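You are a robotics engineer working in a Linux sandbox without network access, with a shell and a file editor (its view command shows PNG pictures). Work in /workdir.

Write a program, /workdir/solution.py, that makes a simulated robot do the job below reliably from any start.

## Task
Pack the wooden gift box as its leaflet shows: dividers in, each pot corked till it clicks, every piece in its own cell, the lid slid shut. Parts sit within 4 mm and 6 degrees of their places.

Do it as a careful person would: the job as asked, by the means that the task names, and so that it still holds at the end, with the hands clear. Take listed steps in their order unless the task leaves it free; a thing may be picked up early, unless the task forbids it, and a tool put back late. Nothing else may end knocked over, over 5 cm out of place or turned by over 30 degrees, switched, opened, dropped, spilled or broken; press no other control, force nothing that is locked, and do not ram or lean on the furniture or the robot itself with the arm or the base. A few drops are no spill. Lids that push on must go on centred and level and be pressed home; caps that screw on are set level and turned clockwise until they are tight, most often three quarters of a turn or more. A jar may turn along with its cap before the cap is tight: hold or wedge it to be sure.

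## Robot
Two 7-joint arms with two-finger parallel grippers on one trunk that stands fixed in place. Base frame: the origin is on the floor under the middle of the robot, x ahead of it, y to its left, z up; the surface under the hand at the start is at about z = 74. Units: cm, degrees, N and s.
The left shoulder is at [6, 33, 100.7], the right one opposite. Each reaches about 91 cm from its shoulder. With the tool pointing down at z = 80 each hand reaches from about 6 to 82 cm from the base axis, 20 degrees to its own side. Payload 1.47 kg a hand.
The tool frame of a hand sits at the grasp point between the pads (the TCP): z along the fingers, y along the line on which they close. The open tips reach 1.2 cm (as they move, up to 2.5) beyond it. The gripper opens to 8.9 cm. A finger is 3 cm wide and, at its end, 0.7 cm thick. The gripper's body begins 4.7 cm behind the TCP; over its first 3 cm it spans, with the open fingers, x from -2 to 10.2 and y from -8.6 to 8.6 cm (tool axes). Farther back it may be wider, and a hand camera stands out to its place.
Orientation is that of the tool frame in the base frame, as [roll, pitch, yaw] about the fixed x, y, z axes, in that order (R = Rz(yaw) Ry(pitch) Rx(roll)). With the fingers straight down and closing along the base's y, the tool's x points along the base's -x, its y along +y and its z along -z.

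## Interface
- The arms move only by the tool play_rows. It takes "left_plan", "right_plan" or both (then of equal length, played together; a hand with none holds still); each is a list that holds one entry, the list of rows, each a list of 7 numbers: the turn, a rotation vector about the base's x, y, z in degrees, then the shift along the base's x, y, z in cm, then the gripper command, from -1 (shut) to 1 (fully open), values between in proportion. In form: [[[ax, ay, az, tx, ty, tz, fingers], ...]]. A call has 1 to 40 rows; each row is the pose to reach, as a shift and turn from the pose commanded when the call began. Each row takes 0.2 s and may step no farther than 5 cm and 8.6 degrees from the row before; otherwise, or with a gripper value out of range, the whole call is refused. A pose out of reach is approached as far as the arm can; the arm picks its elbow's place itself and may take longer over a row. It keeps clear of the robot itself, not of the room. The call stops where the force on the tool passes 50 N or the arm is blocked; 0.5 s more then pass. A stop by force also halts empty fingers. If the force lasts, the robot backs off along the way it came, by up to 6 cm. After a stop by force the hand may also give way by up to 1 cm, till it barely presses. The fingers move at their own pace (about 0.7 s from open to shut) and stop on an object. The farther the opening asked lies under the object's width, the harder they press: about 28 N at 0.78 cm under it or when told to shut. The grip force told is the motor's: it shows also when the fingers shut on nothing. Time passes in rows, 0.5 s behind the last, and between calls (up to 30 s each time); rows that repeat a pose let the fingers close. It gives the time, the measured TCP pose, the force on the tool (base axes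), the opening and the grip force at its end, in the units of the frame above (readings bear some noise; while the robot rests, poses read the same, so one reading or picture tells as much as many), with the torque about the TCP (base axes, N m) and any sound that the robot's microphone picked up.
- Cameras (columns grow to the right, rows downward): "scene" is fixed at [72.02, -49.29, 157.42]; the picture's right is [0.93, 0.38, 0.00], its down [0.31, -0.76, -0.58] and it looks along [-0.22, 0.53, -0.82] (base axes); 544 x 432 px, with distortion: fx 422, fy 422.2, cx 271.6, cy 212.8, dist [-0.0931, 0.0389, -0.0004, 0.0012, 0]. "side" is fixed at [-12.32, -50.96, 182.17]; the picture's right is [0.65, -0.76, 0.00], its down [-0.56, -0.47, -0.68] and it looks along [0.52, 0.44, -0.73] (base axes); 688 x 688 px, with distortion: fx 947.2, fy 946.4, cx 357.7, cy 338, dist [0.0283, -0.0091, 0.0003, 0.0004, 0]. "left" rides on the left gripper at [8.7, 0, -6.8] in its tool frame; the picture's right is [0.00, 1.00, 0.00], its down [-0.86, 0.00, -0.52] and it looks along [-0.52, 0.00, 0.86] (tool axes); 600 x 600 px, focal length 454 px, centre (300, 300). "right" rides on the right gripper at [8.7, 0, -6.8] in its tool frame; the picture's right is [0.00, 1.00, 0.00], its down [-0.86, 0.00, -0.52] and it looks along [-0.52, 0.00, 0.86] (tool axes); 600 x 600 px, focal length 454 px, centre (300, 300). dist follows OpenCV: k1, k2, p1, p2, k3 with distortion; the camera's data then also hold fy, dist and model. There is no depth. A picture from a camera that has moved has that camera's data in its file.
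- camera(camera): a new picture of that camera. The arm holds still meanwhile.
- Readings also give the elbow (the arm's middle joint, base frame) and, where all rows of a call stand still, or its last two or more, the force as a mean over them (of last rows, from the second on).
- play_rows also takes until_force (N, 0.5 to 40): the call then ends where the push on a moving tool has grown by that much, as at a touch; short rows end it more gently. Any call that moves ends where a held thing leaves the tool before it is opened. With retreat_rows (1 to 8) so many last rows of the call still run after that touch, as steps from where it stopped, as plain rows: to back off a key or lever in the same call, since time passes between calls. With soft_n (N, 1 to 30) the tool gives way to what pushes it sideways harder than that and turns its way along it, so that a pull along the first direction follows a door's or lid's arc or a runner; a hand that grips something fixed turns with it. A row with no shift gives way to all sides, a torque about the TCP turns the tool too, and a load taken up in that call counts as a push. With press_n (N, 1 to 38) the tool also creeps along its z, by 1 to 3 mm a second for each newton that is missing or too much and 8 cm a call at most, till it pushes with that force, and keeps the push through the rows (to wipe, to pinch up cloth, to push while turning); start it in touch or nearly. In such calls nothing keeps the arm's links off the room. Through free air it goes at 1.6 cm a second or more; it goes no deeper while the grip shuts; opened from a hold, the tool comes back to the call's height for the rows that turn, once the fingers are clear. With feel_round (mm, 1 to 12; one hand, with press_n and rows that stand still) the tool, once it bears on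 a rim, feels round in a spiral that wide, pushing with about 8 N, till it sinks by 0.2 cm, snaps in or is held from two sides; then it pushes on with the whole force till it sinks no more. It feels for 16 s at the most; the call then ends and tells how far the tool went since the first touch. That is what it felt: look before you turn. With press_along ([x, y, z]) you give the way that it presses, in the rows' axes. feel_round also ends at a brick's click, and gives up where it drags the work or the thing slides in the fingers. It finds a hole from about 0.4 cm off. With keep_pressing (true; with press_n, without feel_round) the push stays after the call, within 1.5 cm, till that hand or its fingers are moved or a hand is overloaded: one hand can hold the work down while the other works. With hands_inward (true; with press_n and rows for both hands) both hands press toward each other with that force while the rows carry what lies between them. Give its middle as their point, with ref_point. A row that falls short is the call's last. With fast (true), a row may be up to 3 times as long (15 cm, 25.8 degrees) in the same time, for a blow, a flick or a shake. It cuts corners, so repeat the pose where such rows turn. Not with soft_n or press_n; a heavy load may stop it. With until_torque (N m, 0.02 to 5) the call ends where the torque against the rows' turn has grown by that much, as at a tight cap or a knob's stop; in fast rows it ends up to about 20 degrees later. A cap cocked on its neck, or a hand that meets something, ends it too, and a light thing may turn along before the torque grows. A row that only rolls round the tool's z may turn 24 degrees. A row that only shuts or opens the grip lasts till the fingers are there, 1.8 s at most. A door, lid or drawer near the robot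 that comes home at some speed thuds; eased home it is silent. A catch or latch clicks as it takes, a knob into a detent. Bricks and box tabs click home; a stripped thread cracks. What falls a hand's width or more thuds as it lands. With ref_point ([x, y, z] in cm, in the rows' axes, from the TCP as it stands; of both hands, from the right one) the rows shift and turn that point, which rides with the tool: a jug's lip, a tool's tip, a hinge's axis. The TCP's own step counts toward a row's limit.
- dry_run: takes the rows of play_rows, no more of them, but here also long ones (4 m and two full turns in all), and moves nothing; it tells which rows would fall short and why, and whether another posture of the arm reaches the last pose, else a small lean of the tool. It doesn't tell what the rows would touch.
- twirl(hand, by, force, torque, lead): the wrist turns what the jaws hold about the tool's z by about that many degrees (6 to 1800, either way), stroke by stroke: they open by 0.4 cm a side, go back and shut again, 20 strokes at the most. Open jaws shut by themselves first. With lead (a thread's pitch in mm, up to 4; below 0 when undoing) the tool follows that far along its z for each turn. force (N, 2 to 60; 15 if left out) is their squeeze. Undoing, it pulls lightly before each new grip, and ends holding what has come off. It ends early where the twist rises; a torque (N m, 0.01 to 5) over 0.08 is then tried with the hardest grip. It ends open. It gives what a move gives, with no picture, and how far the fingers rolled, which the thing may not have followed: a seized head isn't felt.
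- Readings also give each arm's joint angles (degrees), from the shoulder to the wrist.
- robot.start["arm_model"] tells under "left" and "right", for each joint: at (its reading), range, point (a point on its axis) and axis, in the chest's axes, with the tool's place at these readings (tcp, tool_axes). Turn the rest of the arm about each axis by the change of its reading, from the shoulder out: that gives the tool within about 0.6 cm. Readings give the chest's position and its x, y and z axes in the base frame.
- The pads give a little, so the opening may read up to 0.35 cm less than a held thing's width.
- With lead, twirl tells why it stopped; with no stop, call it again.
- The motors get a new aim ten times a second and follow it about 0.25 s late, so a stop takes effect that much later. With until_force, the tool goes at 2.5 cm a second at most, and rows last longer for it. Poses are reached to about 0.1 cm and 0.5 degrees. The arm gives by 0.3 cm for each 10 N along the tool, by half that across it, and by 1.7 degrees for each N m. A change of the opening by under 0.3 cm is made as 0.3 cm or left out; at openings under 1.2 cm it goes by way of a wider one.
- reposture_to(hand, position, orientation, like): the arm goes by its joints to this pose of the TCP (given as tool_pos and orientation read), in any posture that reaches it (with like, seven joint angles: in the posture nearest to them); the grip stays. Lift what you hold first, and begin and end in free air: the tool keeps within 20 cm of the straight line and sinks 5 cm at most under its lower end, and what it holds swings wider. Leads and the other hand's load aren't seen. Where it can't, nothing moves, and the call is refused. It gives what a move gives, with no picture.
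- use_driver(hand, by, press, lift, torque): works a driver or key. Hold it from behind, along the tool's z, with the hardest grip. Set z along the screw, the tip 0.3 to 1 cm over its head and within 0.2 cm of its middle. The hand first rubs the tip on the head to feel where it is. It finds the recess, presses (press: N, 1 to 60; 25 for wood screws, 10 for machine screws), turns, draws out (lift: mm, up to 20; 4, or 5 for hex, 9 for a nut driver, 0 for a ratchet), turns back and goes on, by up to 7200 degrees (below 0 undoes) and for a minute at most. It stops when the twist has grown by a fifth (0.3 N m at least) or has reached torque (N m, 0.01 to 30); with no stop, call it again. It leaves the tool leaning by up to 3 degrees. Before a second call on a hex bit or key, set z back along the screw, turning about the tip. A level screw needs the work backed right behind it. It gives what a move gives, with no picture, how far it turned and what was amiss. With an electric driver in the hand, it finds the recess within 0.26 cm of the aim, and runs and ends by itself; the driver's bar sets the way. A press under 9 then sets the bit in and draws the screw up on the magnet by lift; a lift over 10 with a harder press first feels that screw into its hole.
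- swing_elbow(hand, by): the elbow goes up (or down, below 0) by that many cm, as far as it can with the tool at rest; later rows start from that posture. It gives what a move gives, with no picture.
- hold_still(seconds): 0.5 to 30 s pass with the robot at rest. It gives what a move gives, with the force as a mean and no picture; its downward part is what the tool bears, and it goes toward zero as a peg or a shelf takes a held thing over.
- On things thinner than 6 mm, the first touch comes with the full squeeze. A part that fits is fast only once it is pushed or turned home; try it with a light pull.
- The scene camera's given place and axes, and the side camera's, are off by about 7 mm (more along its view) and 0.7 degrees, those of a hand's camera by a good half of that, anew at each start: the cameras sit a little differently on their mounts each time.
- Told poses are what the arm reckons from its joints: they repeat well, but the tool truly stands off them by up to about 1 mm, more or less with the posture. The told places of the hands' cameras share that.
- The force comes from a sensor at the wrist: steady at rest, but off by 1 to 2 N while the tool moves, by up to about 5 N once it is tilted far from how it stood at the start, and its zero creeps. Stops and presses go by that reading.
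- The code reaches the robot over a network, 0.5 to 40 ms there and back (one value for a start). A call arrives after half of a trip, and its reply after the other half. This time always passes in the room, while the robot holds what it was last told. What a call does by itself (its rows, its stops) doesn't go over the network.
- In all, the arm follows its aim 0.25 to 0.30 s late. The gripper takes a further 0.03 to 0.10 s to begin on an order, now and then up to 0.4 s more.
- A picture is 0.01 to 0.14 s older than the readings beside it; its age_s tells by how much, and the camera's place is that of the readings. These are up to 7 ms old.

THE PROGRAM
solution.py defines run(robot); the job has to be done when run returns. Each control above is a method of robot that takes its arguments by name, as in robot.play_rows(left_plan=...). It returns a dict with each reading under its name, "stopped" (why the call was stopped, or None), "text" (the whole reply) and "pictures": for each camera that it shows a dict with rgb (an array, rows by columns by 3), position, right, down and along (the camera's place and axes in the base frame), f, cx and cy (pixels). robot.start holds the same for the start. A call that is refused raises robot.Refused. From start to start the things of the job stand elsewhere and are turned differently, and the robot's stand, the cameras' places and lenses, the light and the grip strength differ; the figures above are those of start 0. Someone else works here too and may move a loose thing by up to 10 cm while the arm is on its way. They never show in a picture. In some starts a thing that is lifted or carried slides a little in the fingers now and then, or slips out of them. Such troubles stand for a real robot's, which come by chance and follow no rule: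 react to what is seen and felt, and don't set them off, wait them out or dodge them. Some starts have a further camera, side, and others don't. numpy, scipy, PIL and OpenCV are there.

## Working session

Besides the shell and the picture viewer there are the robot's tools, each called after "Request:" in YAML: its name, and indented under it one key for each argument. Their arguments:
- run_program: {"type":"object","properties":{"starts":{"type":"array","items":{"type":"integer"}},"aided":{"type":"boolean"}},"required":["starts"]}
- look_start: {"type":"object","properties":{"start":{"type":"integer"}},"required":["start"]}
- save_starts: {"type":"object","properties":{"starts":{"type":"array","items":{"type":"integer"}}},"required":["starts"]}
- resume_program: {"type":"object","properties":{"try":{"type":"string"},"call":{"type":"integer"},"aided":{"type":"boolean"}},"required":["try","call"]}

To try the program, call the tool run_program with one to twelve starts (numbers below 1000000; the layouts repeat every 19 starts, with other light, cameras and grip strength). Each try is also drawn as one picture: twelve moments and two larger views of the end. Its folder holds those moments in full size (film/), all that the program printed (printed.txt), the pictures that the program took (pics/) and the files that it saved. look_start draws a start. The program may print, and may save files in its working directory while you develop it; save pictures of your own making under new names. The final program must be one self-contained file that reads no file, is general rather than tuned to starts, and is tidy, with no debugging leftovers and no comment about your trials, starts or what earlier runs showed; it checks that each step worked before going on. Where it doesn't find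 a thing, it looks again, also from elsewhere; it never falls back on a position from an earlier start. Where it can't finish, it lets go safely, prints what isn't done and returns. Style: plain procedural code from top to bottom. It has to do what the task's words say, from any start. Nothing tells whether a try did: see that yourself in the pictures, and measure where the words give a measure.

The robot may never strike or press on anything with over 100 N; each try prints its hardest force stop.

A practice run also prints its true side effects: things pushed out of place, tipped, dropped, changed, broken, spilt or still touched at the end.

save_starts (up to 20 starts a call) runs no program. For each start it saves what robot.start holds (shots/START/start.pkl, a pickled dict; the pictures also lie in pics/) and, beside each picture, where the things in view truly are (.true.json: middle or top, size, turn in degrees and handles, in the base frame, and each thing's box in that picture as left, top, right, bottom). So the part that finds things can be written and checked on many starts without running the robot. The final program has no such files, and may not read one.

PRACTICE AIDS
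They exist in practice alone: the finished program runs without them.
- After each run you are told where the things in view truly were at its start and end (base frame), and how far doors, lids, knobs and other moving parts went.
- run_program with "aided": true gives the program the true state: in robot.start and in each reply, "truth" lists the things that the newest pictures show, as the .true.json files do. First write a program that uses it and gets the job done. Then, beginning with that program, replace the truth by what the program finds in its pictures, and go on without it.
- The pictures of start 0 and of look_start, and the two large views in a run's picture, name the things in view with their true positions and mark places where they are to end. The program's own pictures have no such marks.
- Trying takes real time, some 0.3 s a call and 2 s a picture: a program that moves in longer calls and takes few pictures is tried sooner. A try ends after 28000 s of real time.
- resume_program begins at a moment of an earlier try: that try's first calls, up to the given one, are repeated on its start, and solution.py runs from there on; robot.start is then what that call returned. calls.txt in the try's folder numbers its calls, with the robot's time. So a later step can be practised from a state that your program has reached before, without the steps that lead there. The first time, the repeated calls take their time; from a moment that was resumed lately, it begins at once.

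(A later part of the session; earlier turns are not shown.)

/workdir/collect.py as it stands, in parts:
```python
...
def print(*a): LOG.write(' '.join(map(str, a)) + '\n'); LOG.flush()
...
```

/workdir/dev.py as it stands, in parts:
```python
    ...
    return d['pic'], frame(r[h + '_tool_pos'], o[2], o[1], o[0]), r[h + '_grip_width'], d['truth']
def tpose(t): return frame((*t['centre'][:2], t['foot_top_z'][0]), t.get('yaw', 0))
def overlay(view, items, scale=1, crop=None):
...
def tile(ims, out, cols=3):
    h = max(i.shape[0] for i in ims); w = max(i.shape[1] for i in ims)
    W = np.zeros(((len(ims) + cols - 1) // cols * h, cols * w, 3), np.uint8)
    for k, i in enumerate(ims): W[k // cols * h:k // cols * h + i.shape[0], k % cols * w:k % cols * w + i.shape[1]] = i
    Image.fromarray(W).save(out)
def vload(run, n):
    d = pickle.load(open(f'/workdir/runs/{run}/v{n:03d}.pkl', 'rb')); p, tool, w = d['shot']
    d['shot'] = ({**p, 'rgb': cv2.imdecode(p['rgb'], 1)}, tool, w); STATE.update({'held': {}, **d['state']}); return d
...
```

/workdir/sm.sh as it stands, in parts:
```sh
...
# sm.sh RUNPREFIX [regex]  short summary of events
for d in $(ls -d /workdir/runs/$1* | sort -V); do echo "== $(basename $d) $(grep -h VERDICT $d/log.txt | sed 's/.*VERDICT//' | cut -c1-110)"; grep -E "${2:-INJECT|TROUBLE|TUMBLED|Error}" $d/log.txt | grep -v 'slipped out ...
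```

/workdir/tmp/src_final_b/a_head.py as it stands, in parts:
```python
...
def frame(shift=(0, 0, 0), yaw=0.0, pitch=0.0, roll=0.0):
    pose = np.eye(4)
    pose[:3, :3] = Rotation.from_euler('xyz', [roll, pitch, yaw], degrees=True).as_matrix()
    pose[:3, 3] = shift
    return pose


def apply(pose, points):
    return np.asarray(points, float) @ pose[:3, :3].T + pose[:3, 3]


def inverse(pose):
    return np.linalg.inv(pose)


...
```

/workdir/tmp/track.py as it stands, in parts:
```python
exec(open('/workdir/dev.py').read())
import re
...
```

Request:
run_program:
  starts: [410,411,412,413,414,415,416,417]
  aided: true

```text
start 410: the program ran to its end; ended at 801 s after 399 calls; force stops 0; side effects: none; picture: runs/041_start410/film.png
truly, at the start (base frame, cm): gift box middle [60.1, 15.0, 77.7], turned -91.0 degrees; long divider middle [66.5, 34.1, 76.1], turned 0.0 degrees; short divider middle [66.5, 30.5, 76.1], turned 0.0 degrees; short divider middle [66.5, 26.9, 76.1], turned 0.0 degrees; red pot middle [44.7, 20.7, 76.2], turned 61.0 degrees; green pot middle [53.0, 28.4, 76.2], turned -81.0 degrees; purple pot middle [50.9, 38.3, 76.2], turned -80.0 degrees; yellow pot middle [74.3, 15.0, 76.2], turned -24.0 degrees; brass burner middle [78.0, 5.8, 76.8], turned 53.0 degrees; match holder middle [60.3, -6.4, 76.8], turned 162.0 degrees; sliding lid middle [76.7, -14.6, 75.0], turned -128.0 degrees; cork middle [63.2, 0.3, 75.0], turned -20.0 degrees; cork middle [48.0, 2.6, 75.0], turned 26.0 degrees; cork middle [67.9, 2.3, 75.0], turned 1.0 degrees; cork middle [54.3, 1.6, 75.0], turned -93.0 degrees; mould half middle [47.3, -35.0, 76.3], turned -90.0 degrees
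truly, at the end (base frame, cm): gift box middle [60.1, 14.0, 77.7], turned -91.0 degrees; long divider middle [60.1, 14.0, 76.3], turned -91.0 degrees; short divider middle [60.1, 16.7, 76.3], turned -1.0 degrees; short divider middle [60.2, 19.9, 78.0], turned -1.0 degrees; red pot middle [44.7, 20.7, 76.2], turned 61.0 degrees; green pot middle [53.0, 28.4, 76.2], turned -81.0 degrees; purple pot middle [50.9, 38.3, 76.2], turned -80.0 degrees; yellow pot middle [74.3, 15.0, 76.2], turned -24.0 degrees; brass burner middle [78.0, 5.8, 76.8], turned 53.0 degrees; match holder middle [60.3, -6.4, 76.8], turned 162.0 degrees; sliding lid middle [76.7, -14.6, 75.0], turned -128.0 degrees; cork middle [63.2, 0.3, 75.0], turned -20.0 degrees; cork middle [48.0, 2.6, 75.0], turned 26.0 degrees; cork middle [67.9, 2.3, 75.0], turned 1.0 degrees; cork middle [54.3, 1.6, 75.0], turned -93.0 degrees; filling plate middle [47.0, -57.0, 74.5], turned -90.0 degrees
truly, parts that move: mailer right front ear turns from 90 (shut) to 0 (open) degrees: -0 at the start, -0 to -0 on the way, -0 at the end
Looking again: the second short divider slipped out of the fingers.
Looking again: the fingers cannot get at the second short divider.
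Looking again: the fingers cannot get at the second short divider.
Looking again: the fingers cannot get at the second short divider.
Looking again: the fingers cannot get at the second short divider.
Not done: second short divider, red pot, green pot, burner, match holder, yellow pot, purple pot, lid.

start 411: the program ran to its end; ended at 287 s after 163 calls; force stops 0; side effects: none; picture: runs/041_start411/film.png
truly, at the start (base frame, cm): gift box middle [66.9, 2.9, 77.7], turned -177.0 degrees; long divider middle [61.5, 29.1, 76.1], turned 0.0 degrees; short divider middle [61.5, 25.5, 76.1], turned 0.0 degrees; short divider middle [61.5, 21.9, 76.1], turned 0.0 degrees; red pot middle [44.8, 4.8, 76.2], turned -176.0 degrees; green pot middle [48.6, 27.7, 76.2], turned 46.0 degrees; purple pot middle [51.6, 17.4, 76.2], turned -55.0 degrees; yellow pot middle [40.1, 32.5, 76.2], turned 163.0 degrees; brass burner middle [47.3, -11.2, 76.8], turned 116.0 degrees; match holder middle [42.0, -25.7, 76.8], turned 110.0 degrees; sliding lid middle [61.0, -19.7, 75.0], turned -101.0 degrees; cork middle [36.8, 4.7, 75.0], turned -100.0 degrees; cork middle [49.5, -2.8, 75.0], turned -40.0 degrees; cork middle [53.2, 8.4, 75.0], turned -145.0 degrees; cork middle [40.9, -10.5, 75.0], turned -100.0 degrees; mould half middle [42.3, -40.0, 76.3], turned -90.0 degrees
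truly, at the end (base frame, cm): gift box middle [62.1, 2.1, 77.7], turned -118.0 degrees; long divider middle [62.1, 2.1, 76.3], turned -118.0 degrees; short divider middle [63.3, 4.4, 76.3], turned -28.0 degrees; short divider middle [60.9, -0.3, 76.3], turned -28.0 degrees; red pot middle [44.8, 4.8, 76.2], turned -176.0 degrees; green pot middle [48.6, 27.7, 76.2], turned 46.0 degrees; purple pot middle [51.6, 17.4, 76.2], turned -55.0 degrees; yellow pot middle [40.1, 32.5, 76.2], turned 163.0 degrees; brass burner middle [47.3, -11.2, 76.8], turned 116.0 degrees; match holder middle [42.0, -25.7, 76.8], turned 110.0 degrees; sliding lid middle [61.0, -19.7, 75.0], turned -101.0 degrees; cork middle [36.8, 4.7, 75.0], turned -100.0 degrees; cork middle [49.5, -2.8, 75.0], turned -40.0 degrees; cork middle [53.2, 8.4, 75.0], turned -145.0 degrees; cork middle [40.9, -10.5, 75.0], turned -100.0 degrees; mould half middle [42.3, -40.0, 76.3], turned -90.0 degrees
truly, parts that move: mailer right front ear turns from 90 (shut) to 0 (open) degrees: -0 at the start, -0 to -0 on the way, -0 at the end
DIVIDERS DONE
Not done: red pot, green pot, burner, match holder, yellow pot, purple pot, lid.

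start 412: the program ran to its end; ended at 1802 s after 733 calls; force stops 0; side effects: none; picture: runs/041_start412/film.png
truly, at the start (base frame, cm): gift box middle [66.6, -5.3, 77.7], turned -102.0 degrees; long divider middle [66.5, 14.1, 76.1], turned 0.0 degrees; short divider middle [66.5, 10.5, 76.1], turned 0.0 degrees; short divider middle [66.5, 6.9, 76.1], turned 0.0 degrees; red pot middle [47.6, 5.4, 76.2], turned -105.0 degrees; green pot middle [45.1, 15.5, 76.2], turned -154.0 degrees; purple pot middle [55.0, -26.7, 76.2], turned -57.0 degrees; yellow pot middle [55.1, -34.9, 76.2], turned -115.0 degrees; brass burner middle [51.5, -6.1, 76.8], turned 65.0 degrees; match holder middle [47.6, -19.5, 76.8], turned -26.0 degrees; sliding lid middle [70.0, -34.9, 75.0], turned 0.0 degrees; cork middle [64.8, -21.9, 75.0], turned -87.0 degrees; cork middle [47.7, -33.9, 75.0], turned -71.0 degrees; cork middle [54.2, -13.7, 75.0], turned -173.0 degrees; cork middle [49.3, -41.3, 75.0], turned -172.0 degrees; mailer front wall middle [46.0, 51.0, 74.1], turned to 0.0 degrees (shut 90.0, open 0.0)
truly, at the end (base frame, cm): gift box middle [58.0, -6.2, 77.7], turned -102.0 degrees; long divider middle [57.4, -1.7, 79.1], turned -77.0 degrees; short divider middle [66.5, 10.5, 76.1], turned 0.0 degrees; short divider middle [66.5, 6.9, 76.1], turned 0.0 degrees; red pot middle [47.6, 5.4, 76.2], turned -105.0 degrees; green pot middle [45.1, 15.5, 76.2], turned -154.0 degrees; purple pot middle [55.0, -26.7, 76.2], turned -57.0 degrees; yellow pot middle [55.1, -34.9, 76.2], turned -115.0 degrees; brass burner middle [44.8, -6.4, 76.8], turned 68.0 degrees; match holder middle [47.6, -19.5, 76.8], turned -26.0 degrees; sliding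 lid middle [70.0, -34.9, 75.0], turned 0.0 degrees; cork middle [64.8, -21.9, 75.0], turned -87.0 degrees; cork middle [47.7, -33.9, 75.0], turned -71.0 degrees; cork middle [54.4, -20.8, 75.0], turned -173.0 degrees; cork middle [49.3, -41.3, 75.0], turned -172.0 degrees; mould half middle [47.3, -55.0, 76.3], turned -90.0 degrees
truly, parts that move: mailer front wall turns from 90 (shut) to 0 (open) degrees: 0 at the start, 0 to 0 on the way, 0 at the end; mailer right lid wing turns from 90 (shut) to 0 (open) degrees: 0 at the start, 0 to 0 on the way, 0 at the end; mailer lid turns from 90 (shut) to 0 (open) degrees: -0 at the start, -0 to -0 on the way, -0 at the end; mailer right outer wall turns from 90 (shut) to 0 (open) degrees: -0 at the start, -0 to -0 on the way, -0 at the end; mailer left outer wall turns from 90 (shut) to 0 (open) degrees: -0 at the start, -0 to -0 on the way, -0 at the end
Looking again: the long divider slipped out of the fingers.
Looking again: the long divider had to be drawn clear.
Looking again: the fingers cannot get at the long divider.
Looking again: the fingers cannot get at the long divider.
Looking again: the fingers cannot get at the long divider.
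Looking again: the fingers cannot get at the long divider.
Not done: long divider, first short divider, second short divider, red pot, green pot, burner, match holder, yellow pot, purple pot, lid.

start 413: the program ran to its end; ended at 1041 s after 530 calls; force stops 0; side effects: none; picture: runs/041_start413/film.png
truly, at the start (base frame, cm): gift box middle [64.5, 9.3, 77.7], turned -63.0 degrees; long divider middle [61.5, 29.1, 76.1], turned 0.0 degrees; short divider middle [61.5, 25.5, 76.1], turned 0.0 degrees; short divider middle [61.5, 21.9, 76.1], turned 0.0 degrees; red pot middle [48.4, 18.5, 76.2], turned -120.0 degrees; green pot middle [42.3, 29.4, 76.2], turned -119.0 degrees; purple pot middle [50.4, 0.1, 76.2], turned 116.0 degrees; yellow pot middle [42.3, -7.6, 76.2], turned -14.0 degrees; brass burner middle [39.8, -24.3, 76.8], turned 19.0 degrees; match holder middle [52.0, -18.7, 76.8], turned -20.0 degrees; sliding lid middle [67.0, -20.4, 75.0], turned -68.0 degrees; cork middle [53.9, -10.4, 75.0], turned -81.0 degrees; cork middle [51.8, -27.6, 75.0], turned -82.0 degrees; cork middle [46.5, -26.6, 75.0], turned 136.0 degrees; cork middle [49.9, 8.4, 75.0], turned 142.0 degrees; mould half middle [42.3, -40.0, 76.3], turned -90.0 degrees
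truly, at the end (base frame, cm): gift box middle [62.0, 8.0, 77.7], turned -75.0 degrees; long divider middle [62.0, 8.0, 76.3], turned 105.0 degrees; short divider middle [60.4, 13.9, 78.1], turned 15.0 degrees; short divider middle [61.5, 21.9, 76.1], turned 0.0 degrees; red pot middle [48.4, 18.5, 76.2], turned -120.0 degrees; green pot middle [42.3, 29.4, 76.2], turned -119.0 degrees; purple pot middle [50.4, 0.1, 76.2], turned 116.0 degrees; yellow pot middle [42.3, -7.6, 76.2], turned -14.0 degrees; brass burner middle [39.8, -24.3, 76.8], turned 19.0 degrees; match holder middle [52.0, -18.7, 76.8], turned -20.0 degrees; sliding lid middle [67.0, -20.4, 75.0], turned -68.0 degrees; cork middle [53.9, -10.4, 75.0], turned -81.0 degrees; cork middle [51.8, -27.6, 75.0], turned -82.0 degrees; cork middle [46.5, -26.6, 75.0], turned 136.0 degrees; cork middle [49.9, 8.4, 75.0], turned 142.0 degrees; mould half middle [42.3, -40.0, 76.3], turned -90.0 degrees
truly, parts that move: mailer right front ear turns from 90 (shut) to 0 (open) degrees: -0 at the start, -0 to -0 on the way, -0 at the end
Looking again: the long divider slipped out of the fingers.
Looking again: the fingers did not close on the long divider.
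Looking again: the fingers did not close on the long divider.
Looking again: the long divider slipped out of the fingers.
Looking again: the first short divider slipped out of the fingers.
Looking again: the fingers cannot get at the first short divider.
Looking again: the fingers cannot get at the first short divider.
Looking again: the fingers cannot get at the first short divider.
Looking again: the fingers cannot get at the first short divider.
Not done: first short divider, second short divider, red pot, green pot, burner, match holder, yellow pot, purple pot, lid.

start 414: the program ran to its end; ended at 963 s after 508 calls; force stops 0; side effects: none; picture: runs/041_start414/film.png
truly, at the start (base frame, cm): gift box middle [63.4, 2.1, 77.7], turned -98.0 degrees; long divider middle [61.5, 24.1, 76.1], turned 0.0 degrees; short divider middle [61.5, 20.5, 76.1], turned 0.0 degrees; short divider middle [61.5, 16.9, 76.1], turned 0.0 degrees; red pot middle [43.6, 8.4, 76.2], turned 60.0 degrees; green pot middle [40.3, 16.2, 76.2], turned -154.0 degrees; purple pot middle [47.4, 17.4, 76.2], turned 97.0 degrees; yellow pot middle [51.8, 9.8, 76.2], turned -75.0 degrees; brass burner middle [45.8, -28.9, 76.8], turned 21.0 degrees; match holder middle [44.3, -13.4, 76.8], turned -60.0 degrees; sliding lid middle [66.2, -25.9, 75.0], turned 40.0 degrees; cork middle [40.7, -1.3, 75.0], turned 94.0 degrees; cork middle [39.5, -23.2, 75.0], turned 19.0 degrees; cork middle [51.6, 1.8, 75.0], turned 154.0 degrees; cork middle [49.5, -6.0, 75.0], turned 141.0 degrees; sandal packet middle [48.5, 35.5, 75.1], turned -87.0 degrees
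truly, at the end (base frame, cm): gift box middle [61.5, -0.1, 77.7], turned -91.0 degrees; long divider middle [61.5, -0.1, 76.3], turned 89.0 degrees; short divider middle [61.6, 2.6, 76.3], turned -1.0 degrees; short divider middle [61.5, -2.7, 76.3], turned 179.0 degrees; red pot middle [43.6, 8.4, 76.2], turned 60.0 degrees; green pot middle [40.3, 16.2, 76.2], turned -154.0 degrees; purple pot middle [47.4, 17.4, 76.2], turned 97.0 degrees; yellow pot middle [49.7, 25.6, 76.2], turned -75.0 degrees; brass burner middle [45.8, -28.9, 76.8], turned 21.0 degrees; match holder middle [44.3, -13.4, 76.8], turned -60.0 degrees; sliding lid middle [66.2, -25.9, 75.0], turned 40.0 degrees; cork middle [40.7, -1.3, 75.0], turned 94.0 degrees; cork middle [39.5, -23.2, 75.0], turned 19.0 degrees; cork middle [51.6, 1.8, 75.0], turned 154.0 degrees; cork middle [49.5, -6.0, 75.0], turned 141.0 degrees; mould half middle [42.3, -45.0, 76.3], turned -90.0 degrees
truly, parts that move: mailer right front ear turns from 90 (shut) to 0 (open) degrees: -0 at the start, -0 to -0 on the way, -0 at the end
Looking again: the long divider does not sit right in the fingers.
Looking again: the long divider did not enter its slots.
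Looking again: the long divider was put down to be gripped anew.
Looking again: the second short divider slipped out of the fingers.
Looking again: the second short divider had to be drawn clear.
Looking again: the box is not where it was.
DIVIDERS DONE
Not done: red pot, green pot, burner, match holder, yellow pot, purple pot, lid.

start 415: the program ran to its end; ended at 858 s after 433 calls; force stops 0; side effects: none; picture: runs/041_start415/film.png
truly, at the start (base frame, cm): gift box middle [65.0, 4.4, 77.7], turned -127.0 degrees; long divider middle [66.5, 24.1, 76.1], turned 0.0 degrees; short divider middle [66.5, 20.5, 76.1], turned 0.0 degrees; short divider middle [66.5, 16.9, 76.1], turned 0.0 degrees; red pot middle [49.7, 14.1, 76.2], turned -107.0 degrees; green pot middle [53.3, 26.4, 76.2], turned -62.0 degrees; purple pot middle [43.3, 29.6, 76.2], turned -130.0 degrees; yellow pot middle [50.1, 0.1, 76.2], turned 47.0 degrees; brass burner middle [52.4, -11.3, 76.8], turned -80.0 degrees; match holder middle [52.0, -22.7, 76.8], turned -11.0 degrees; sliding lid middle [70.6, -26.6, 75.0], turned 149.0 degrees; cork middle [51.2, -34.6, 75.0], turned 19.0 degrees; cork middle [41.6, -8.4, 75.0], turned -170.0 degrees; cork middle [49.3, 7.1, 75.0], turned -141.0 degrees; cork middle [45.0, -15.2, 75.0], turned -160.0 degrees; mould half middle [47.3, -45.0, 76.3], turned -90.0 degrees
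truly, at the end (base frame, cm): gift box middle [60.0, 0.2, 77.7], turned -126.0 degrees; long divider middle [60.0, 0.2, 76.3], turned -126.0 degrees; short divider middle [61.5, 2.3, 76.3], turned 144.0 degrees; short divider middle [58.4, -2.0, 76.3], turned -36.0 degrees; red pot middle [44.8, 1.6, 76.2], turned -107.0 degrees; green pot middle [53.3, 26.4, 76.2], turned -62.0 degrees; purple pot middle [43.3, 29.6, 76.2], turned -130.0 degrees; yellow pot middle [59.2, -17.6, 76.2], turned 47.0 degrees; brass burner middle [52.4, -11.3, 76.8], turned -80.0 degrees; match holder middle [52.0, -22.7, 76.8], turned -11.0 degrees; sliding lid middle [70.6, -26.6, 75.0], turned 149.0 degrees; cork middle [51.2, -34.6, 75.0], turned 19.0 degrees; cork middle [41.6, -8.4, 75.0], turned -170.0 degrees; cork middle [49.3, 7.1, 75.0], turned -141.0 degrees; cork middle [45.0, -15.2, 75.0], turned -160.0 degrees; mould half middle [47.3, -45.0, 76.3], turned -90.0 degrees
truly, parts that move: mailer right outer wall turns from 90 (shut) to 0 (open) degrees: -0 at the start, -0 to -0 on the way, -0 at the end
Looking again: the first short divider slipped out of the fingers.
Looking again: the first short divider had to be drawn clear.
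Looking again: the first short divider had to be drawn clear.
Looking again: the second short divider slipped out of the fingers.
DIVIDERS DONE
Not done: red pot, green pot, burner, match holder, yellow pot, purple pot, lid.

start 416: the program ran to its end; ended at 591 s after 289 calls; force stops 0; side effects: none; picture: runs/041_start416/film.png
truly, at the start (base frame, cm): gift box middle [55.5, 13.3, 77.7], turned 82.0 degrees; long divider middle [56.5, 34.1, 76.1], turned 0.0 degrees; short divider middle [56.5, 30.5, 76.1], turned 0.0 degrees; short divider middle [56.5, 26.9, 76.1], turned 0.0 degrees; red pot middle [44.1, 33.5, 76.2], turned -107.0 degrees; green pot middle [67.2, 24.8, 76.2], turned -88.0 degrees; purple pot middle [34.5, 28.5, 76.2], turned -92.0 degrees; yellow pot middle [42.4, 17.3, 76.2], turned 0.0 degrees; brass burner middle [42.9, -24.4, 76.8], turned -163.0 degrees; match holder middle [35.0, -6.1, 76.8], turned 113.0 degrees; sliding lid middle [57.9, -10.1, 75.0], turned -121.0 degrees; cork middle [39.2, 4.7, 75.0], turned 80.0 degrees; cork middle [43.1, -15.5, 75.0], turned 63.0 degrees; cork middle [33.2, 8.4, 75.0], turned 20.0 degrees; cork middle [44.7, -0.5, 75.0], turned -51.0 degrees; sandal packet middle [43.5, 45.5, 75.1], turned -87.0 degrees
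truly, at the end (base frame, cm): gift box middle [55.5, 13.3, 77.7], turned 82.0 degrees; long divider middle [55.5, 13.3, 76.3], turned -98.0 degrees; short divider middle [55.1, 10.7, 76.3], turned -8.0 degrees; short divider middle [55.9, 15.9, 76.3], turned -8.0 degrees; red pot middle [44.1, 33.5, 76.2], turned -107.0 degrees; green pot middle [67.2, 24.8, 76.2], turned -88.0 degrees; purple pot middle [34.5, 28.5, 76.2], turned -92.0 degrees; yellow pot middle [42.4, 17.3, 76.2], turned 0.0 degrees; brass burner middle [42.9, -24.4, 76.8], turned -163.0 degrees; match holder middle [35.0, -6.1, 76.8], turned 113.0 degrees; sliding lid middle [57.9, -10.1, 75.0], turned -121.0 degrees; cork middle [39.2, 4.7, 75.0], turned 80.0 degrees; cork middle [43.1, -15.5, 75.0], turned 63.0 degrees; cork middle [33.2, 8.4, 75.0], turned 20.0 degrees; cork middle [44.7, -0.5, 75.0], turned -51.0 degrees; filling plate middle [37.0, -57.0, 74.5], turned -90.0 degrees
Looking again: the long divider slipped out of the fingers.
Looking again: the long divider had to be drawn clear.
DIVIDERS DONE
Not done: red pot, green pot, burner, match holder, yellow pot, purple pot, lid.

start 417: the program ran to its end; ended at 760 s after 391 calls; force stops 0; side effects: none; picture: runs/041_start417/film.png
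truly, at the start (base frame, cm): gift box middle [61.4, 17.5, 77.7], turned 2.0 degrees; long divider middle [61.5, 34.1, 76.1], turned 0.0 degrees; short divider middle [61.5, 30.5, 76.1], turned 0.0 degrees; short divider middle [61.5, 26.9, 76.1], turned 0.0 degrees; red pot middle [54.9, 5.5, 76.2], turned 51.0 degrees; green pot middle [48.3, 32.1, 76.2], turned 50.0 degrees; purple pot middle [44.4, 21.8, 76.2], turned -165.0 degrees; yellow pot middle [47.2, 11.1, 76.2], turned 55.0 degrees; brass burner middle [49.3, -5.7, 76.8], turned 7.0 degrees; match holder middle [71.0, 3.8, 76.8], turned -78.0 degrees; sliding lid middle [62.7, -15.8, 75.0], turned 10.0 degrees; cork middle [47.3, -22.6, 75.0], turned 24.0 degrees; cork middle [62.2, 4.0, 75.0], turned -111.0 degrees; cork middle [41.1, -20.8, 75.0], turned -56.0 degrees; cork middle [43.1, -4.0, 75.0], turned -35.0 degrees; sandal packet middle [48.5, 45.5, 75.1], turned -87.0 degrees
truly, at the end (base frame, cm): gift box middle [61.9, 16.1, 77.7], turned 2.0 degrees; long divider middle [61.9, 16.2, 76.3], turned -178.0 degrees; short divider middle [59.3, 16.0, 76.3], turned 92.0 degrees; short divider middle [64.6, 16.3, 76.3], turned 92.0 degrees; red pot middle [54.9, 5.5, 76.2], turned 51.0 degrees; green pot middle [48.3, 32.1, 76.2], turned 50.0 degrees; purple pot middle [44.4, 21.8, 76.2], turned -165.0 degrees; yellow pot middle [47.2, 11.1, 76.2], turned 55.0 degrees; brass burner middle [49.3, -5.7, 76.8], turned 7.0 degrees; match holder middle [71.0, 3.8, 76.8], turned -78.0 degrees; sliding lid middle [62.7, -15.8, 75.0], turned 10.0 degrees; cork middle [47.3, -22.6, 75.0], turned 24.0 degrees; cork middle [62.2, 4.0, 75.0], turned -111.0 degrees; cork middle [41.1, -20.8, 75.0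], turned -56.0 degrees; cork middle [43.1, -4.0, 75.0], turned -35.0 degrees; filling plate middle [42.0, -57.0, 74.5], turned -90.0 degrees
truly, parts that move: mailer right front ear turns from 90 (shut) to 0 (open) degrees: -0 at the start, -0 to -0 on the way, -0 at the end
Looking again: the long divider slipped out of the fingers.
Looking again: the long divider is not where it was.
Looking again: the second short divider slipped out of the fingers.
DIVIDERS DONE
Not done: red pot, green pot, burner, match holder, yellow pot, purple pot, lid.
```

```bash
cd /workdir; for s in 410 412 413; do echo == $s; grep -e INJECT -e TUMBLED -e note_divider -e TROUBLE -e draw_ runs/041_start$s/log.txt | sed 's/  */ /g' | cut -c1-150 | head -16; done; grep -n -e "pic " -e note_divider runs/041_start41[023]/log.txt | grep -B1 note_divider | sed 's/  */ /g' | cut -c1-90
```

```text
== 410
 248.3 INJECT second short divider row 1 [60.36 20.78 83.68 y2.4 t0.1]
 252.3 TROUBLE the second short divider slipped out of the fingers
 311.2 TUMBLED at [59.6 22.8 74.15] score 0.34 tilt 86 c [61.06 21.23 76.26] true short divider 0 err [ 0.86 1.33 -1.74]
 340.7 TUMBLED at [66.55 26.96 76.15] score 0.15 tilt 26 c [64.16 26.98 75.95] true short divider 0 err [ 3.96 7.08 -2.05]
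 372.0 TUMBLED at [84.4 11.2 80.4] score 0.57 tilt 92 c [85.82 12.99 78.18] true brass burner 0 err [7.82 7.19 1.38]
 372.0 TUMBLED at [90.4 9.6 74.15] score 0.46 tilt 48 c [89.97 8.36 77.75] true brass burner 0 err [11.97 2.56 0.95]
 372.0 TUMBLED at [90. 12.8 74.15] score 0.61 tilt 47 c [88.91 11.4 78.35] true brass burner 0 err [10.91 5.6 1.55]
 372.0 note_divider . second short divider [88.80 11.40 78.25 y3.1 t47.3]
 372.0 draw_clear second short divider .
 372.0 draw_box_away second short divider
 372.0 TROUBLE the fingers cannot get at the second short divider
 453.8 TUMBLED at [84.4 11.2 80.4] score 0.57 tilt 6 c [83.06 11.47 81.13] true brass burner 0 err [5.06 5.67 4.33]
 453.8 TUMBLED at [90.4 9.6 74.15] score 0.46 tilt 48 c [89.85 8.37 77.8 ] true brass burner 0 err [11.85 2.57 1. ]
 453.8 TUMBLED at [89.6 12.8 74.15] score 0.6 tilt 47 c [88.79 11.41 78.4 ] true brass burner 0 err [10.79 5.61 1.6 ]
 517.3 TUMBLED at [66.55 26.96 76.15] score 0.18 tilt 3 c [63.94 27.11 75.3 ] true short divider 0 err [ 3.74 7.21 -2.7 ]
 517.3 note_divider . second short divider [88.68 11.40 78.29 y2.6 t47.2]
== 412
 200.5 INJECT long divider row 13 [57.23 1.74 83.68 y-68.1 t0.1]
 206.8 TROUBLE the long divider slipped out of the fingers
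 260.5 TUMBLED at [56.4 -0.4 76.65] score 0.84 tilt 35 c [57.29 -1.6 79.08] true long divider 101 err [-0.11 0.1 -0.02]
 260.5 note_divider . long divider [57.32 -1.51 78.96 y-266.9 t35.2]
 260.5 draw_clear long divider .
 294.3 TROUBLE the long divider had to be drawn clear
 351.0 TUMBLED at [57.2 2. 79.15] score 0.3 tilt 77 c [55.83 4.18 77.34] true long divider 101 err [-1.57 5.88 -1.76]
 384.6 TUMBLED at [57.2 1.6 79.15] score 0.27 tilt 11 c [57.05 1.4 80.12] true long divider 101 err [-0.35 3.1 1.02]
 417.7 TUMBLED at [66.47 14.15 76.15] score 0.15 tilt 120 c [64.66 14.74 76.67] true short divider 0 err [-1.84 4.24 0.57]
 452.2 TUMBLED at [88. 44.4 77.9] score 0.59 tilt 101 c [88.34 46.26 80.34] true matchbox 0 err [18.84 13.06 5.54]
 452.2 TUMBLED at [93.6 41.2 77.9] score 0.64 tilt 42 c [92.62 39.66 79.11] true matchbox 0 err [23.12 6.46 4.31]
 452.2 TUMBLED at [87.2 42. 74.15] score 0.46 tilt 122 c [86.03 41.41 77.95] true matchbox 0 err [16.53 8.21 3.15]
 524.5 TUMBLED at [57.2 2. 79.15] score 0.31 tilt 13 c [56.96 2.69 80.89] true long divider 101 err [-0.44 4.39 1.79]
 550.7 TUMBLED at [57.2 1.6 79.15] score 0.28 tilt 13 c [57.11 1.14 80.01] true long divider 101 err [-0.29 2.84 0.91]
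 578.9 TUMBLED at [66.47 14.15 76.15] score 0.15 tilt 120 c [64.69 14.75 76.7 ] true short divider 0 err [-1.81 4.25 0.6 ]
 610.9 TUMBLED at [88. 44.4 77.9] score 0.58 tilt 101 c [88.42 46.28 80.48] true matchbox 0 err [18.92 13.08 5.68]
== 413
 138.1 INJECT long divider row 12 [57.75 12.59 83.68 y-56.5 t0.1]
 144.7 TROUBLE the long divider slipped out of the fingers
 201.2 TUMBLED at [55.6 12.4 79.15] score 0.55 tilt 39 c [56.49 12.18 81.03] true long divider 69 err [-2.51 1.38 1.73]
 231.5 TUMBLED at [61.51 29.08 76.15] score 0.13 tilt 119 c [63.07 29.87 76.39] true short divider 0 err [1.57 4.37 0.29]
 231.5 note_divider . long divider [56.40 12.15 80.91 y-194.2 t39.4]
 253.8 TROUBLE the fingers did not close on the long divider
 310.2 TUMBLED at [55.6 12.4 79.15] score 0.54 tilt 39 c [57.24 11.76 80.54] true long divider 69 err [-1.76 0.96 1.24]
 343.7 TUMBLED at [61.51 29.08 76.15] score 0.12 tilt 59 c [60.73 30.31 76.81] true short divider 0 err [-0.77 4.81 0.71]
 343.7 note_divider . long divider [57.15 11.73 80.43 y-194.1 t39.5]
 371.3 TROUBLE the fingers did not close on the long divider
 429.8 TUMBLED at [56. 12.4 79.15] score 0.56 tilt 39 c [57.49 11.65 80.35] true long divider 69 err [-1.51 0.85 1.05]
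 461.6 TUMBLED at [61.51 29.08 76.15] score 0.13 tilt 119 c [62.45 29.88 76.3 ] true short divider 0 err [0.95 4.38 0.2 ]
 461.6 note_divider . long divider [57.40 11.62 80.24 y-194.3 t39.3]
 531.4 TROUBLE the long divider slipped out of the fingers
 591.6 TUMBLED at [42.4 16.4 74.15] score 0.86 tilt 4 c [42.31 16.53 74.16] true long divider 90 err [0.01 0.03 0.06]
 591.6 TUMBLED at [43.2 16.8 74.15] score 0.86 tilt 4 c [42.31 16.53 74.16] true long divider 90 err [0.01 0.03 0.06]
runs/041_start410/log.txt:315: 372.0 pic 50 left
runs/041_start410/log.txt:319: 372.0 note_divider . second short divider [88.80 11.40 78.2
--
runs/041_start410/log.txt:394: 517.3 pic 70 left
runs/041_start410/log.txt:396: 517.3 note_divider . second short divider [88.68 11.40 78.2
--
runs/041_start410/log.txt:471: 646.5 pic 90 left
runs/041_start410/log.txt:473: 646.5 note_divider . second short divider [88.77 11.39 78.2
--
runs/041_start410/log.txt:547: 774.7 pic 110 left
runs/041_start410/log.txt:549: 774.7 note_divider . second short divider [85.34 13.13 80.2
--
runs/041_start412/log.txt:220: 260.5 pic 37 right
runs/041_start412/log.txt:222: 260.5 note_divider . long divider [57.32 -1.51 78.96 y-266.
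--
runs/041_start412/log.txt:646:1232.8 pic 157 left
runs/041_start412/log.txt:650:1232.8 note_divider . long divider [89.64 46.97 79.45 y-89.7
--
runs/041_start412/log.txt:724:1374.2 pic 177 left
runs/041_start412/log.txt:728:1374.2 note_divider . long divider [92.66 39.73 78.93 y-259.
--
runs/041_start412/log.txt:806:1548.9 pic 197 left
runs/041_start412/log.txt:810:1548.9 note_divider . long divider [94.99 39.47 77.53 y87.4 
--
runs/041_start412/log.txt:913:1778.8 pic 225 left
runs/041_start412/log.txt:915:1778.8 note_divider . long divider [88.40 46.30 80.18 y-90.5
--
runs/041_start413/log.txt:181: 231.5 pic 37 left
runs/041_start413/log.txt:183: 231.5 note_divider . long divider [56.40 12.15 80.91 y-194.
--
runs/041_start413/log.txt:255: 343.7 pic 53 left
runs/041_start413/log.txt:257: 343.7 note_divider . long divider [57.15 11.73 80.43 y-194.
--
runs/041_start413/log.txt:329: 461.6 pic 69 left
runs/041_start413/log.txt:331: 461.6 note_divider . long divider [57.40 11.62 80.24 y-194.
--
runs/041_start413/log.txt:423: 591.6 pic 82 left
runs/041_start413/log.txt:426: 591.6 note_divider . long divider [42.30 16.53 74.01 y-257.
--
runs/041_start413/log.txt:576: 778.3 pic 100 left
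runs/041_start413/log.txt:578: 778.3 note_divider . first short divider [60.46 13.85 77.99
--
runs/041_start413/log.txt:626: 857.8 pic 112 left
runs/041_start413/log.txt:628: 857.8 note_divider . first short divider [60.45 13.84 78.00
--
runs/041_start413/log.txt:676: 935.6 pic 124 left
runs/041_start413/log.txt:678: 935.6 note_divider . first short divider [60.43 13.91 78.25
--
runs/041_start413/log.txt:726:1014.7 pic 136 left
runs/041_start413/log.txt:728:1014.7 note_divider . first short divider [60.44 13.84 77.97
```

```bash
cd /workdir && cat > tmp/v41.py <<'E'
exec(open('/workdir/dev.py').read())
ims=[]
for run,ns in (('041_start410',(39,40,41,42)),('041_start412',(34,35,47,48)),('041_start413',(97,98,99,100))):
    for n in ns:
        d=vload(run,n); im=cv2.resize(d['shot'][0]['rgb'],(420,420),interpolation=cv2.INTER_AREA).copy(); cv2.putText(im,f'{run[-3:]} {n}',(4,16),0,.5,(255,255,0)); ims.append(im)
    T=d['truth']; b=[t for t in T if t['name']=='gift box']
    for t in T:
        if 'divider' in t['name'] and b: print(run, t['name'], apply(inverse(frame((*b[0]['centre'][:2],74),b[0]['yaw'])),t['centre']), {k:v for k,v in t.items() if k in ('tilt','yaw','foot_top_z')}, b[0]['yaw'])
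tile(ims,'tmp/m.png',4)
E
python3 tmp/v41.py
```

```text
041_start410 long divider [0.  0.  2.3] {'yaw': -91.0, 'tilt': 0, 'foot_top_z': [74.6, 78.0]} -91.0
041_start410 short divider [-2.7  -0.05  2.3 ] {'yaw': -1.0, 'tilt': 0, 'foot_top_z': [74.6, 78.0]} -91.0
041_start410 short divider [-5.9 -0.   4. ] {'yaw': -1.0, 'tilt': 0, 'foot_top_z': [76.3, 79.7]} -91.0
041_start412 long divider [-4.28 -1.52  5.1 ] {'yaw': -77.0, 'tilt': 101, 'foot_top_z': [74.6, 83.5]} -102.0
041_start412 short divider [-18.1    4.84   2.1 ] {'yaw': 0.0, 'tilt': 0, 'foot_top_z': [74.4, 77.8]} -102.0
041_start412 short divider [-14.58   5.59   2.1 ] {'yaw': 0.0, 'tilt': 0, 'foot_top_z': [74.4, 77.8]} -102.0
041_start413 long divider [-0.  -0.   2.3] {'yaw': 105.0, 'tilt': 0, 'foot_top_z': [74.6, 78.0]} -75.0
041_start413 short divider [-6.11 -0.02  4.1 ] {'yaw': 15.0, 'tilt': 77, 'foot_top_z': [77.6, 78.7]} -75.0
041_start413 short divider [-13.56   3.11   2.1 ] {'yaw': 0.0, 'tilt': 0, 'foot_top_z': [74.4, 77.8]} -75.0
```

View /workdir/tmp/m.png

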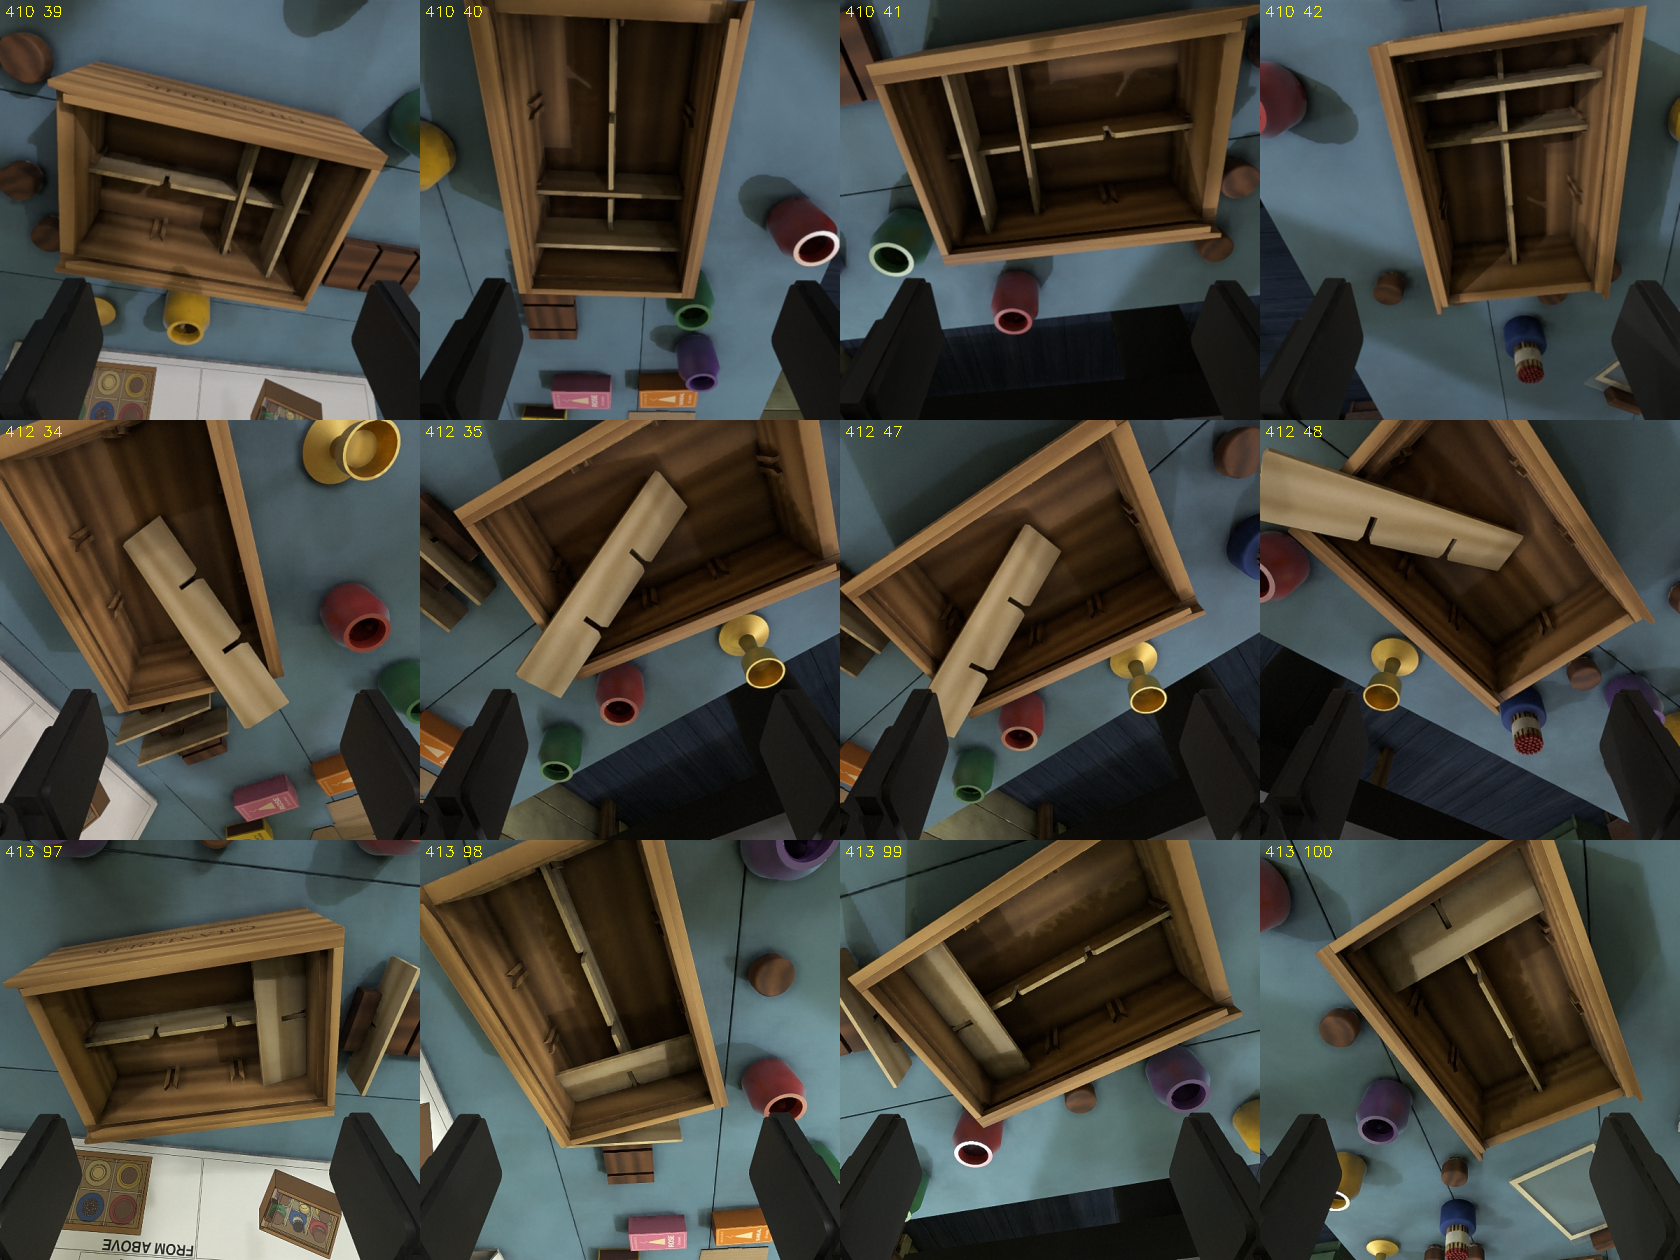

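```bash
cd /workdir && sed -n '/^def fit(/,$p' src/c_see.py
```

```text
def fit(views, shape, pose, freedom):
    """The best pose near the given one, with a score from 0 to 1 for its colours and its edges."""
    found = [refine(views, shape, start, freedom) for start in (pose, search(views, shape, pose, freedom))]
    return max(((pose, (agreement(views, shape, pose, np.zeros((1, 6)), 0.18)[0] + met) / 2) for pose, met in found),
               key=lambda entry: entry[1])


def calibrate(views, box):
    """Fit the mount of one hand's camera and the box's pose together. Returns both and the share of edges met."""
    shape, slide = SHAPES['box'], on_table(1, 1)
    values = np.zeros(9)
    for span, reach in ((1.6, 2), (0.5, 2), (0, 4), (0, 2.5), (0, 2)):
        found = []
        for view in views:
            view = {**view, 'camera': view['camera'] @ nudged(np.eye(4), values[:6])}
            pose = nudged(box, values[6:] @ slide)
            if span:
                pose = search([view], shape, pose, np.eye(6)[3:] * span)
                pose, _ = refine([view], shape, pose, np.diag([1, 1, 1, 0.5, 0.5, 0.5]))
            found.append(edge_hits(view, shape, pose, reach))

        def errors(guess):
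            mount, pose = nudged(np.eye(4), guess[:6]), nudged(box, guess[6:] @ slide)
            return np.concatenate([misses({**view, 'camera': view['camera'] @ mount}, pose, f)
                                   for view, f in zip(views, found)] + [guess * 0.5])
        result = least_squares(errors, values, loss='cauchy', f_scale=2 if span else 0.6, ftol=1e-5)
        values = result.x
    met = (abs(result.fun[:-9]) < 1).sum() / (sum(f[3] for f in found) + 50)
    return nudged(np.eye(4), values[:6]), nudged(box, values[6:] @ slide), met


# ---------------------------------------------------------------- finding things on the table

CELL = 0.4
# What marks a large thing from above: a colour, its height, and the width of the band in which it shows.
PLAN_LOOK = {'box': ('wood', 4.7, 2.5), 'lid': ('cream', 0.33, 0.8), 'rack': ('ply', 2.1, 0.8),
             'long flat': ('ply', 0.3, 1.3), 'short flat': ('ply', 0.3, 1.3)}
GRID = np.stack(np.meshgrid(np.arange(16, 96, CELL), np.arange(-64, 64, CELL), indexing='ij'), axis=-1)


def disc(cells):
    return (np.hypot(*np.mgrid[-cells:cells + 1, -cells:cells + 1]) <= cells + 0.3).astype(np.uint8)


def from_above(views, colour, height):
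    """On the grid at this height over the table: the sum of the views' likeness to the colour, and their number."""
    points = np.dstack([GRID, np.full(GRID.shape[:2], TABLE + height)])
    total, count = np.zeros((2, *GRID.shape[:2]), np.float32)
    for view in views:
        uv = project(view, points)
        shown = is_shown(view, uv)
        total += likeness(colour, tint_at(view, uv)) * shown
        count += shown
    return total, count


def stencil(shape, colour, yaw, band):
    """A filter that answers to the parts of this colour: a band inside their footprint less a band outside."""
    size = int((max(np.hypot(p[:, 0], p[:, 1]).max() for p, _ in shape['parts']) + 2 * band) / CELL) + 1
    inside = np.zeros((2 * size + 1, 2 * size + 1), np.uint8)
    for points in (p for p, part_colour in shape['parts'] if part_colour == colour):
        corners = (apply(frame(yaw=yaw), points)[:, 1::-1] / CELL + size) * 16
        cv2.fillConvexPoly(inside, cv2.convexHull(corners.round().astype(np.int32)), 1, shift=4)
    inner = (inside > 0) & (ndimage.distance_transform_edt(inside) * CELL <= band)
    outer = (inside == 0) & (ndimage.distance_transform_edt(1 - inside) * CELL <= band + CELL)
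    return (inner / inner.sum() - outer / outer.sum()).astype(np.float32)


def candidates(views, name, count, lift=0.0):
    """Rough poses, so far over the table, of the places that look most like this shape from above, with their merit."""
    shape = SHAPES[name]
    colour, height, band = PLAN_LOOK.get(name, (shape['parts'][0][1], 1.2, 1.5))
    total, seen = from_above(views, colour, height + lift)
    like = total / np.maximum(seen, 1)
    yaws = [0] if name in ROUND else np.arange(0, 360 if name == 'rack' else 180, 6)
    answers = np.array([cv2.filter2D(like, -1, stencil(shape, colour, yaw, band), borderType=cv2.BORDER_CONSTANT)
                        for yaw in yaws])
    best = answers.max(axis=0)
    peaks = np.argwhere((best == ndimage.maximum_filter(best, 9)) & (best > 0.12))
    peaks = sorted(map(tuple, peaks), key=lambda at: -best[at])[:count]
    return [(frame((*GRID[at], TABLE + lift), yaws[answers[:, at[0], at[1]].argmax()]), best[at]) for at in peaks]


def best_views(views, shape, pose, count=4):
    """The views that show most of the shape, from close by and from above."""
    points = apply(pose, np.vstack([p[::max(1, len(p) // 12)] for p, _ in shape['parts']]))

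    def worth(view):
        shown = is_shown(view, project(view, points)).mean()
        away = view['camera'][:3, 3] - pose[:3, 3]
        return shown ** 2 * away[2] ** 2 / np.linalg.norm(away) ** 2.5
    return sorted(views, key=worth)[-count:]


def judge(views, shape, pose, freedom):
    """Fit in all views, then score each on its own, as they differ a little; the worst is left out."""
    pose, _ = fit(views, shape, pose, freedom)
    scores = sorted(fit([view], shape, pose, on_table(0.3))[1] for view in views)
    return pose, np.mean(scores[len(scores) > 2:])


def find(views, name, count=3, known=()):
    """The fits of the upright shape at its candidate places and known ones, as (pose, score), the best first."""
    shape, found = SHAPES[name], []
    flipped = {'box': [frame(yaw=180)], 'rack': [frame(yaw=180)], 'lid': [frame((-1.66, 0, 0), 180)]}.get(name, [])
    for rough in [pose for pose, _ in candidates(views, name, count)] + list(known):
        near = best_views(views, shape, rough)
        for flip in [frame(), *flipped]:
            found.append(judge(near, shape, rough @ flip, on_table(1.2, 0 if name in ROUND else 6)))
    return sorted(found, key=lambda f: -f[1])


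def blobs(views, colour, count):
    """The places, up to the height of the box, where the views agree on a small ball of this colour."""
    levels, ball = np.arange(0.8, 10, 1.2), disc(3).astype(np.float32)
    layers = [from_above(views, colour, height) for height in levels]
    like = np.array([cv2.filter2D(total / (seen + 0.5), -1, ball / ball.sum()) for total, seen in layers])
    like -= 0.7 * np.array([cv2.blur(layer, (23, 23)) for layer in like])
    peaks = np.argwhere((like == ndimage.maximum_filter(like, (15, 11, 11))) & (like > 0.1))
    peaks = sorted(map(tuple, peaks), key=lambda at: -like[at])[:count]
    return [np.array([*GRID[at[1:]], TABLE + levels[at[0]]]) for at in peaks]


def middle_of(shape):
    """The middle of the shape's parts of the main colour."""
    return np.mean(bounds({'parts': [part for part in shape['parts'] if part[1] == shape['parts'][0][1]]}), axis=0)


def axis_turns():
    """Turns that point a round thing's axis in all directions, the level ones more finely."""
    counts = {0: 1, 30: 8, 60: 12, 94: 18, 120: 12, 150: 8, 180: 1}
    return [frame(yaw=360 * k / count, pitch=pitch) for pitch, count in counts.items() for k in range(count)]


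def fit_tumbled(views, shape, point, turns):
    """The best pose of a shape that lies near the point, turned about like one of the turns, and its score."""
    middle = middle_of(shape)
    shape = {'parts': [(points - middle, colour) for points, colour in shape['parts']],
             'edges': [(start - middle, end - middle, open_side) for start, end, open_side in shape['edges']]}
    across, found = np.linspace(-1.6, 1.6, 7), []

    def polished(pose):
        pose, met = refine(views, shape, pose, np.diag([5, 5, 5, 0.5, 0.5, 0.5]))
        score = (agreement(views, shape, pose, np.zeros((1, 6)), 0.15)[0] + met) / 2
        return pose, score + min(0, heights(shape, pose)[0] + 0.2) / 2
    for pose in (shifted(turn, point) for turn in turns):
        steps = lattice([0], [0], [0], across, across, [-heights(shape, pose)[0], -1, 0, 1, 2])
        steps = steps[steps[:, 5] >= steps[0, 5]]
        pose = nudged(pose, steps[agreement(views, shape, pose, steps, 0.4).argmax()])
        found.append(polished(search(views, shape, pose, np.eye(6)[3:] * 0.5)))
    for pose, _ in sorted(found, key=lambda entry: -entry[1])[:6]:
        turned_anew = search(views, shape, pose, np.c_[pose[:3, :3].T, np.zeros((3, 3))] * 10)
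        found += [polished(pose), polished(search(views, shape, turned_anew, np.eye(6)[3:] * 0.5))]
    pose, score = max(found, key=lambda entry: entry[1])
    return pose @ frame(-middle), score


def settled(shape, pose):
    """The measured pose of a round thing, on the table and on one of its ends if it nearly is."""
    slope, middle = tilt(pose), middle_of(shape)
    if min(slope, 180 - slope) < 12:
        slope = 180 * round(slope / 180)
    pose = frame(apply(pose, middle), heading(pose[:3, 2]), slope) @ frame(-middle)
    gap = heights(shape, pose)[0]
    return shifted(pose, -gap * UP) if gap < 0.4 else pose


def raised_candidates(views, name, count):
    """The best rough poses of a flat thing at any height up to the top of the box, apart from each other."""
    found = [entry for lift in np.arange(0, 8, 1.25) for entry in candidates(views, name, count, lift)]
    poses = [pose for pose, _ in sorted(found, key=lambda entry: -entry[1])]
    return [pose for k, pose in enumerate(poses) if all(distance(pose, better) > 5 for better in poses[:k])][:count]


def levelled(shape, pose):
    """The measured pose of a flat thing, level on the table if it nearly is."""
    level, corners = frame((*pose[:2, 3], TABLE), heading(pose[:3, 0])), SHAPES[shape]['parts'][0][0]
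    return level if np.linalg.norm(apply(pose, corners) - apply(level, corners), axis=1).max() < 0.38 else pose


def notch_contrast(views, kind, upright):
    """How much the places of the notches differ from the wood beside them, if the divider has this upright pose."""
    def contrast(view, along):
        spots = [project(view, apply(upright, NOTCHES[kind] + (along + aside, 0, 0))) for aside in (0, -0.6, 0.6)]
        (notch, before, after), shown = tint_at(view, np.array(spots)), is_shown(view, np.array(spots)).all(axis=0)
        return (shown * np.linalg.norm(notch - (before + after) / 2, axis=1)).mean()
    return sum(max(contrast(view, along) for along in np.linspace(-0.3, 0.3, 7)) for view in views)
```

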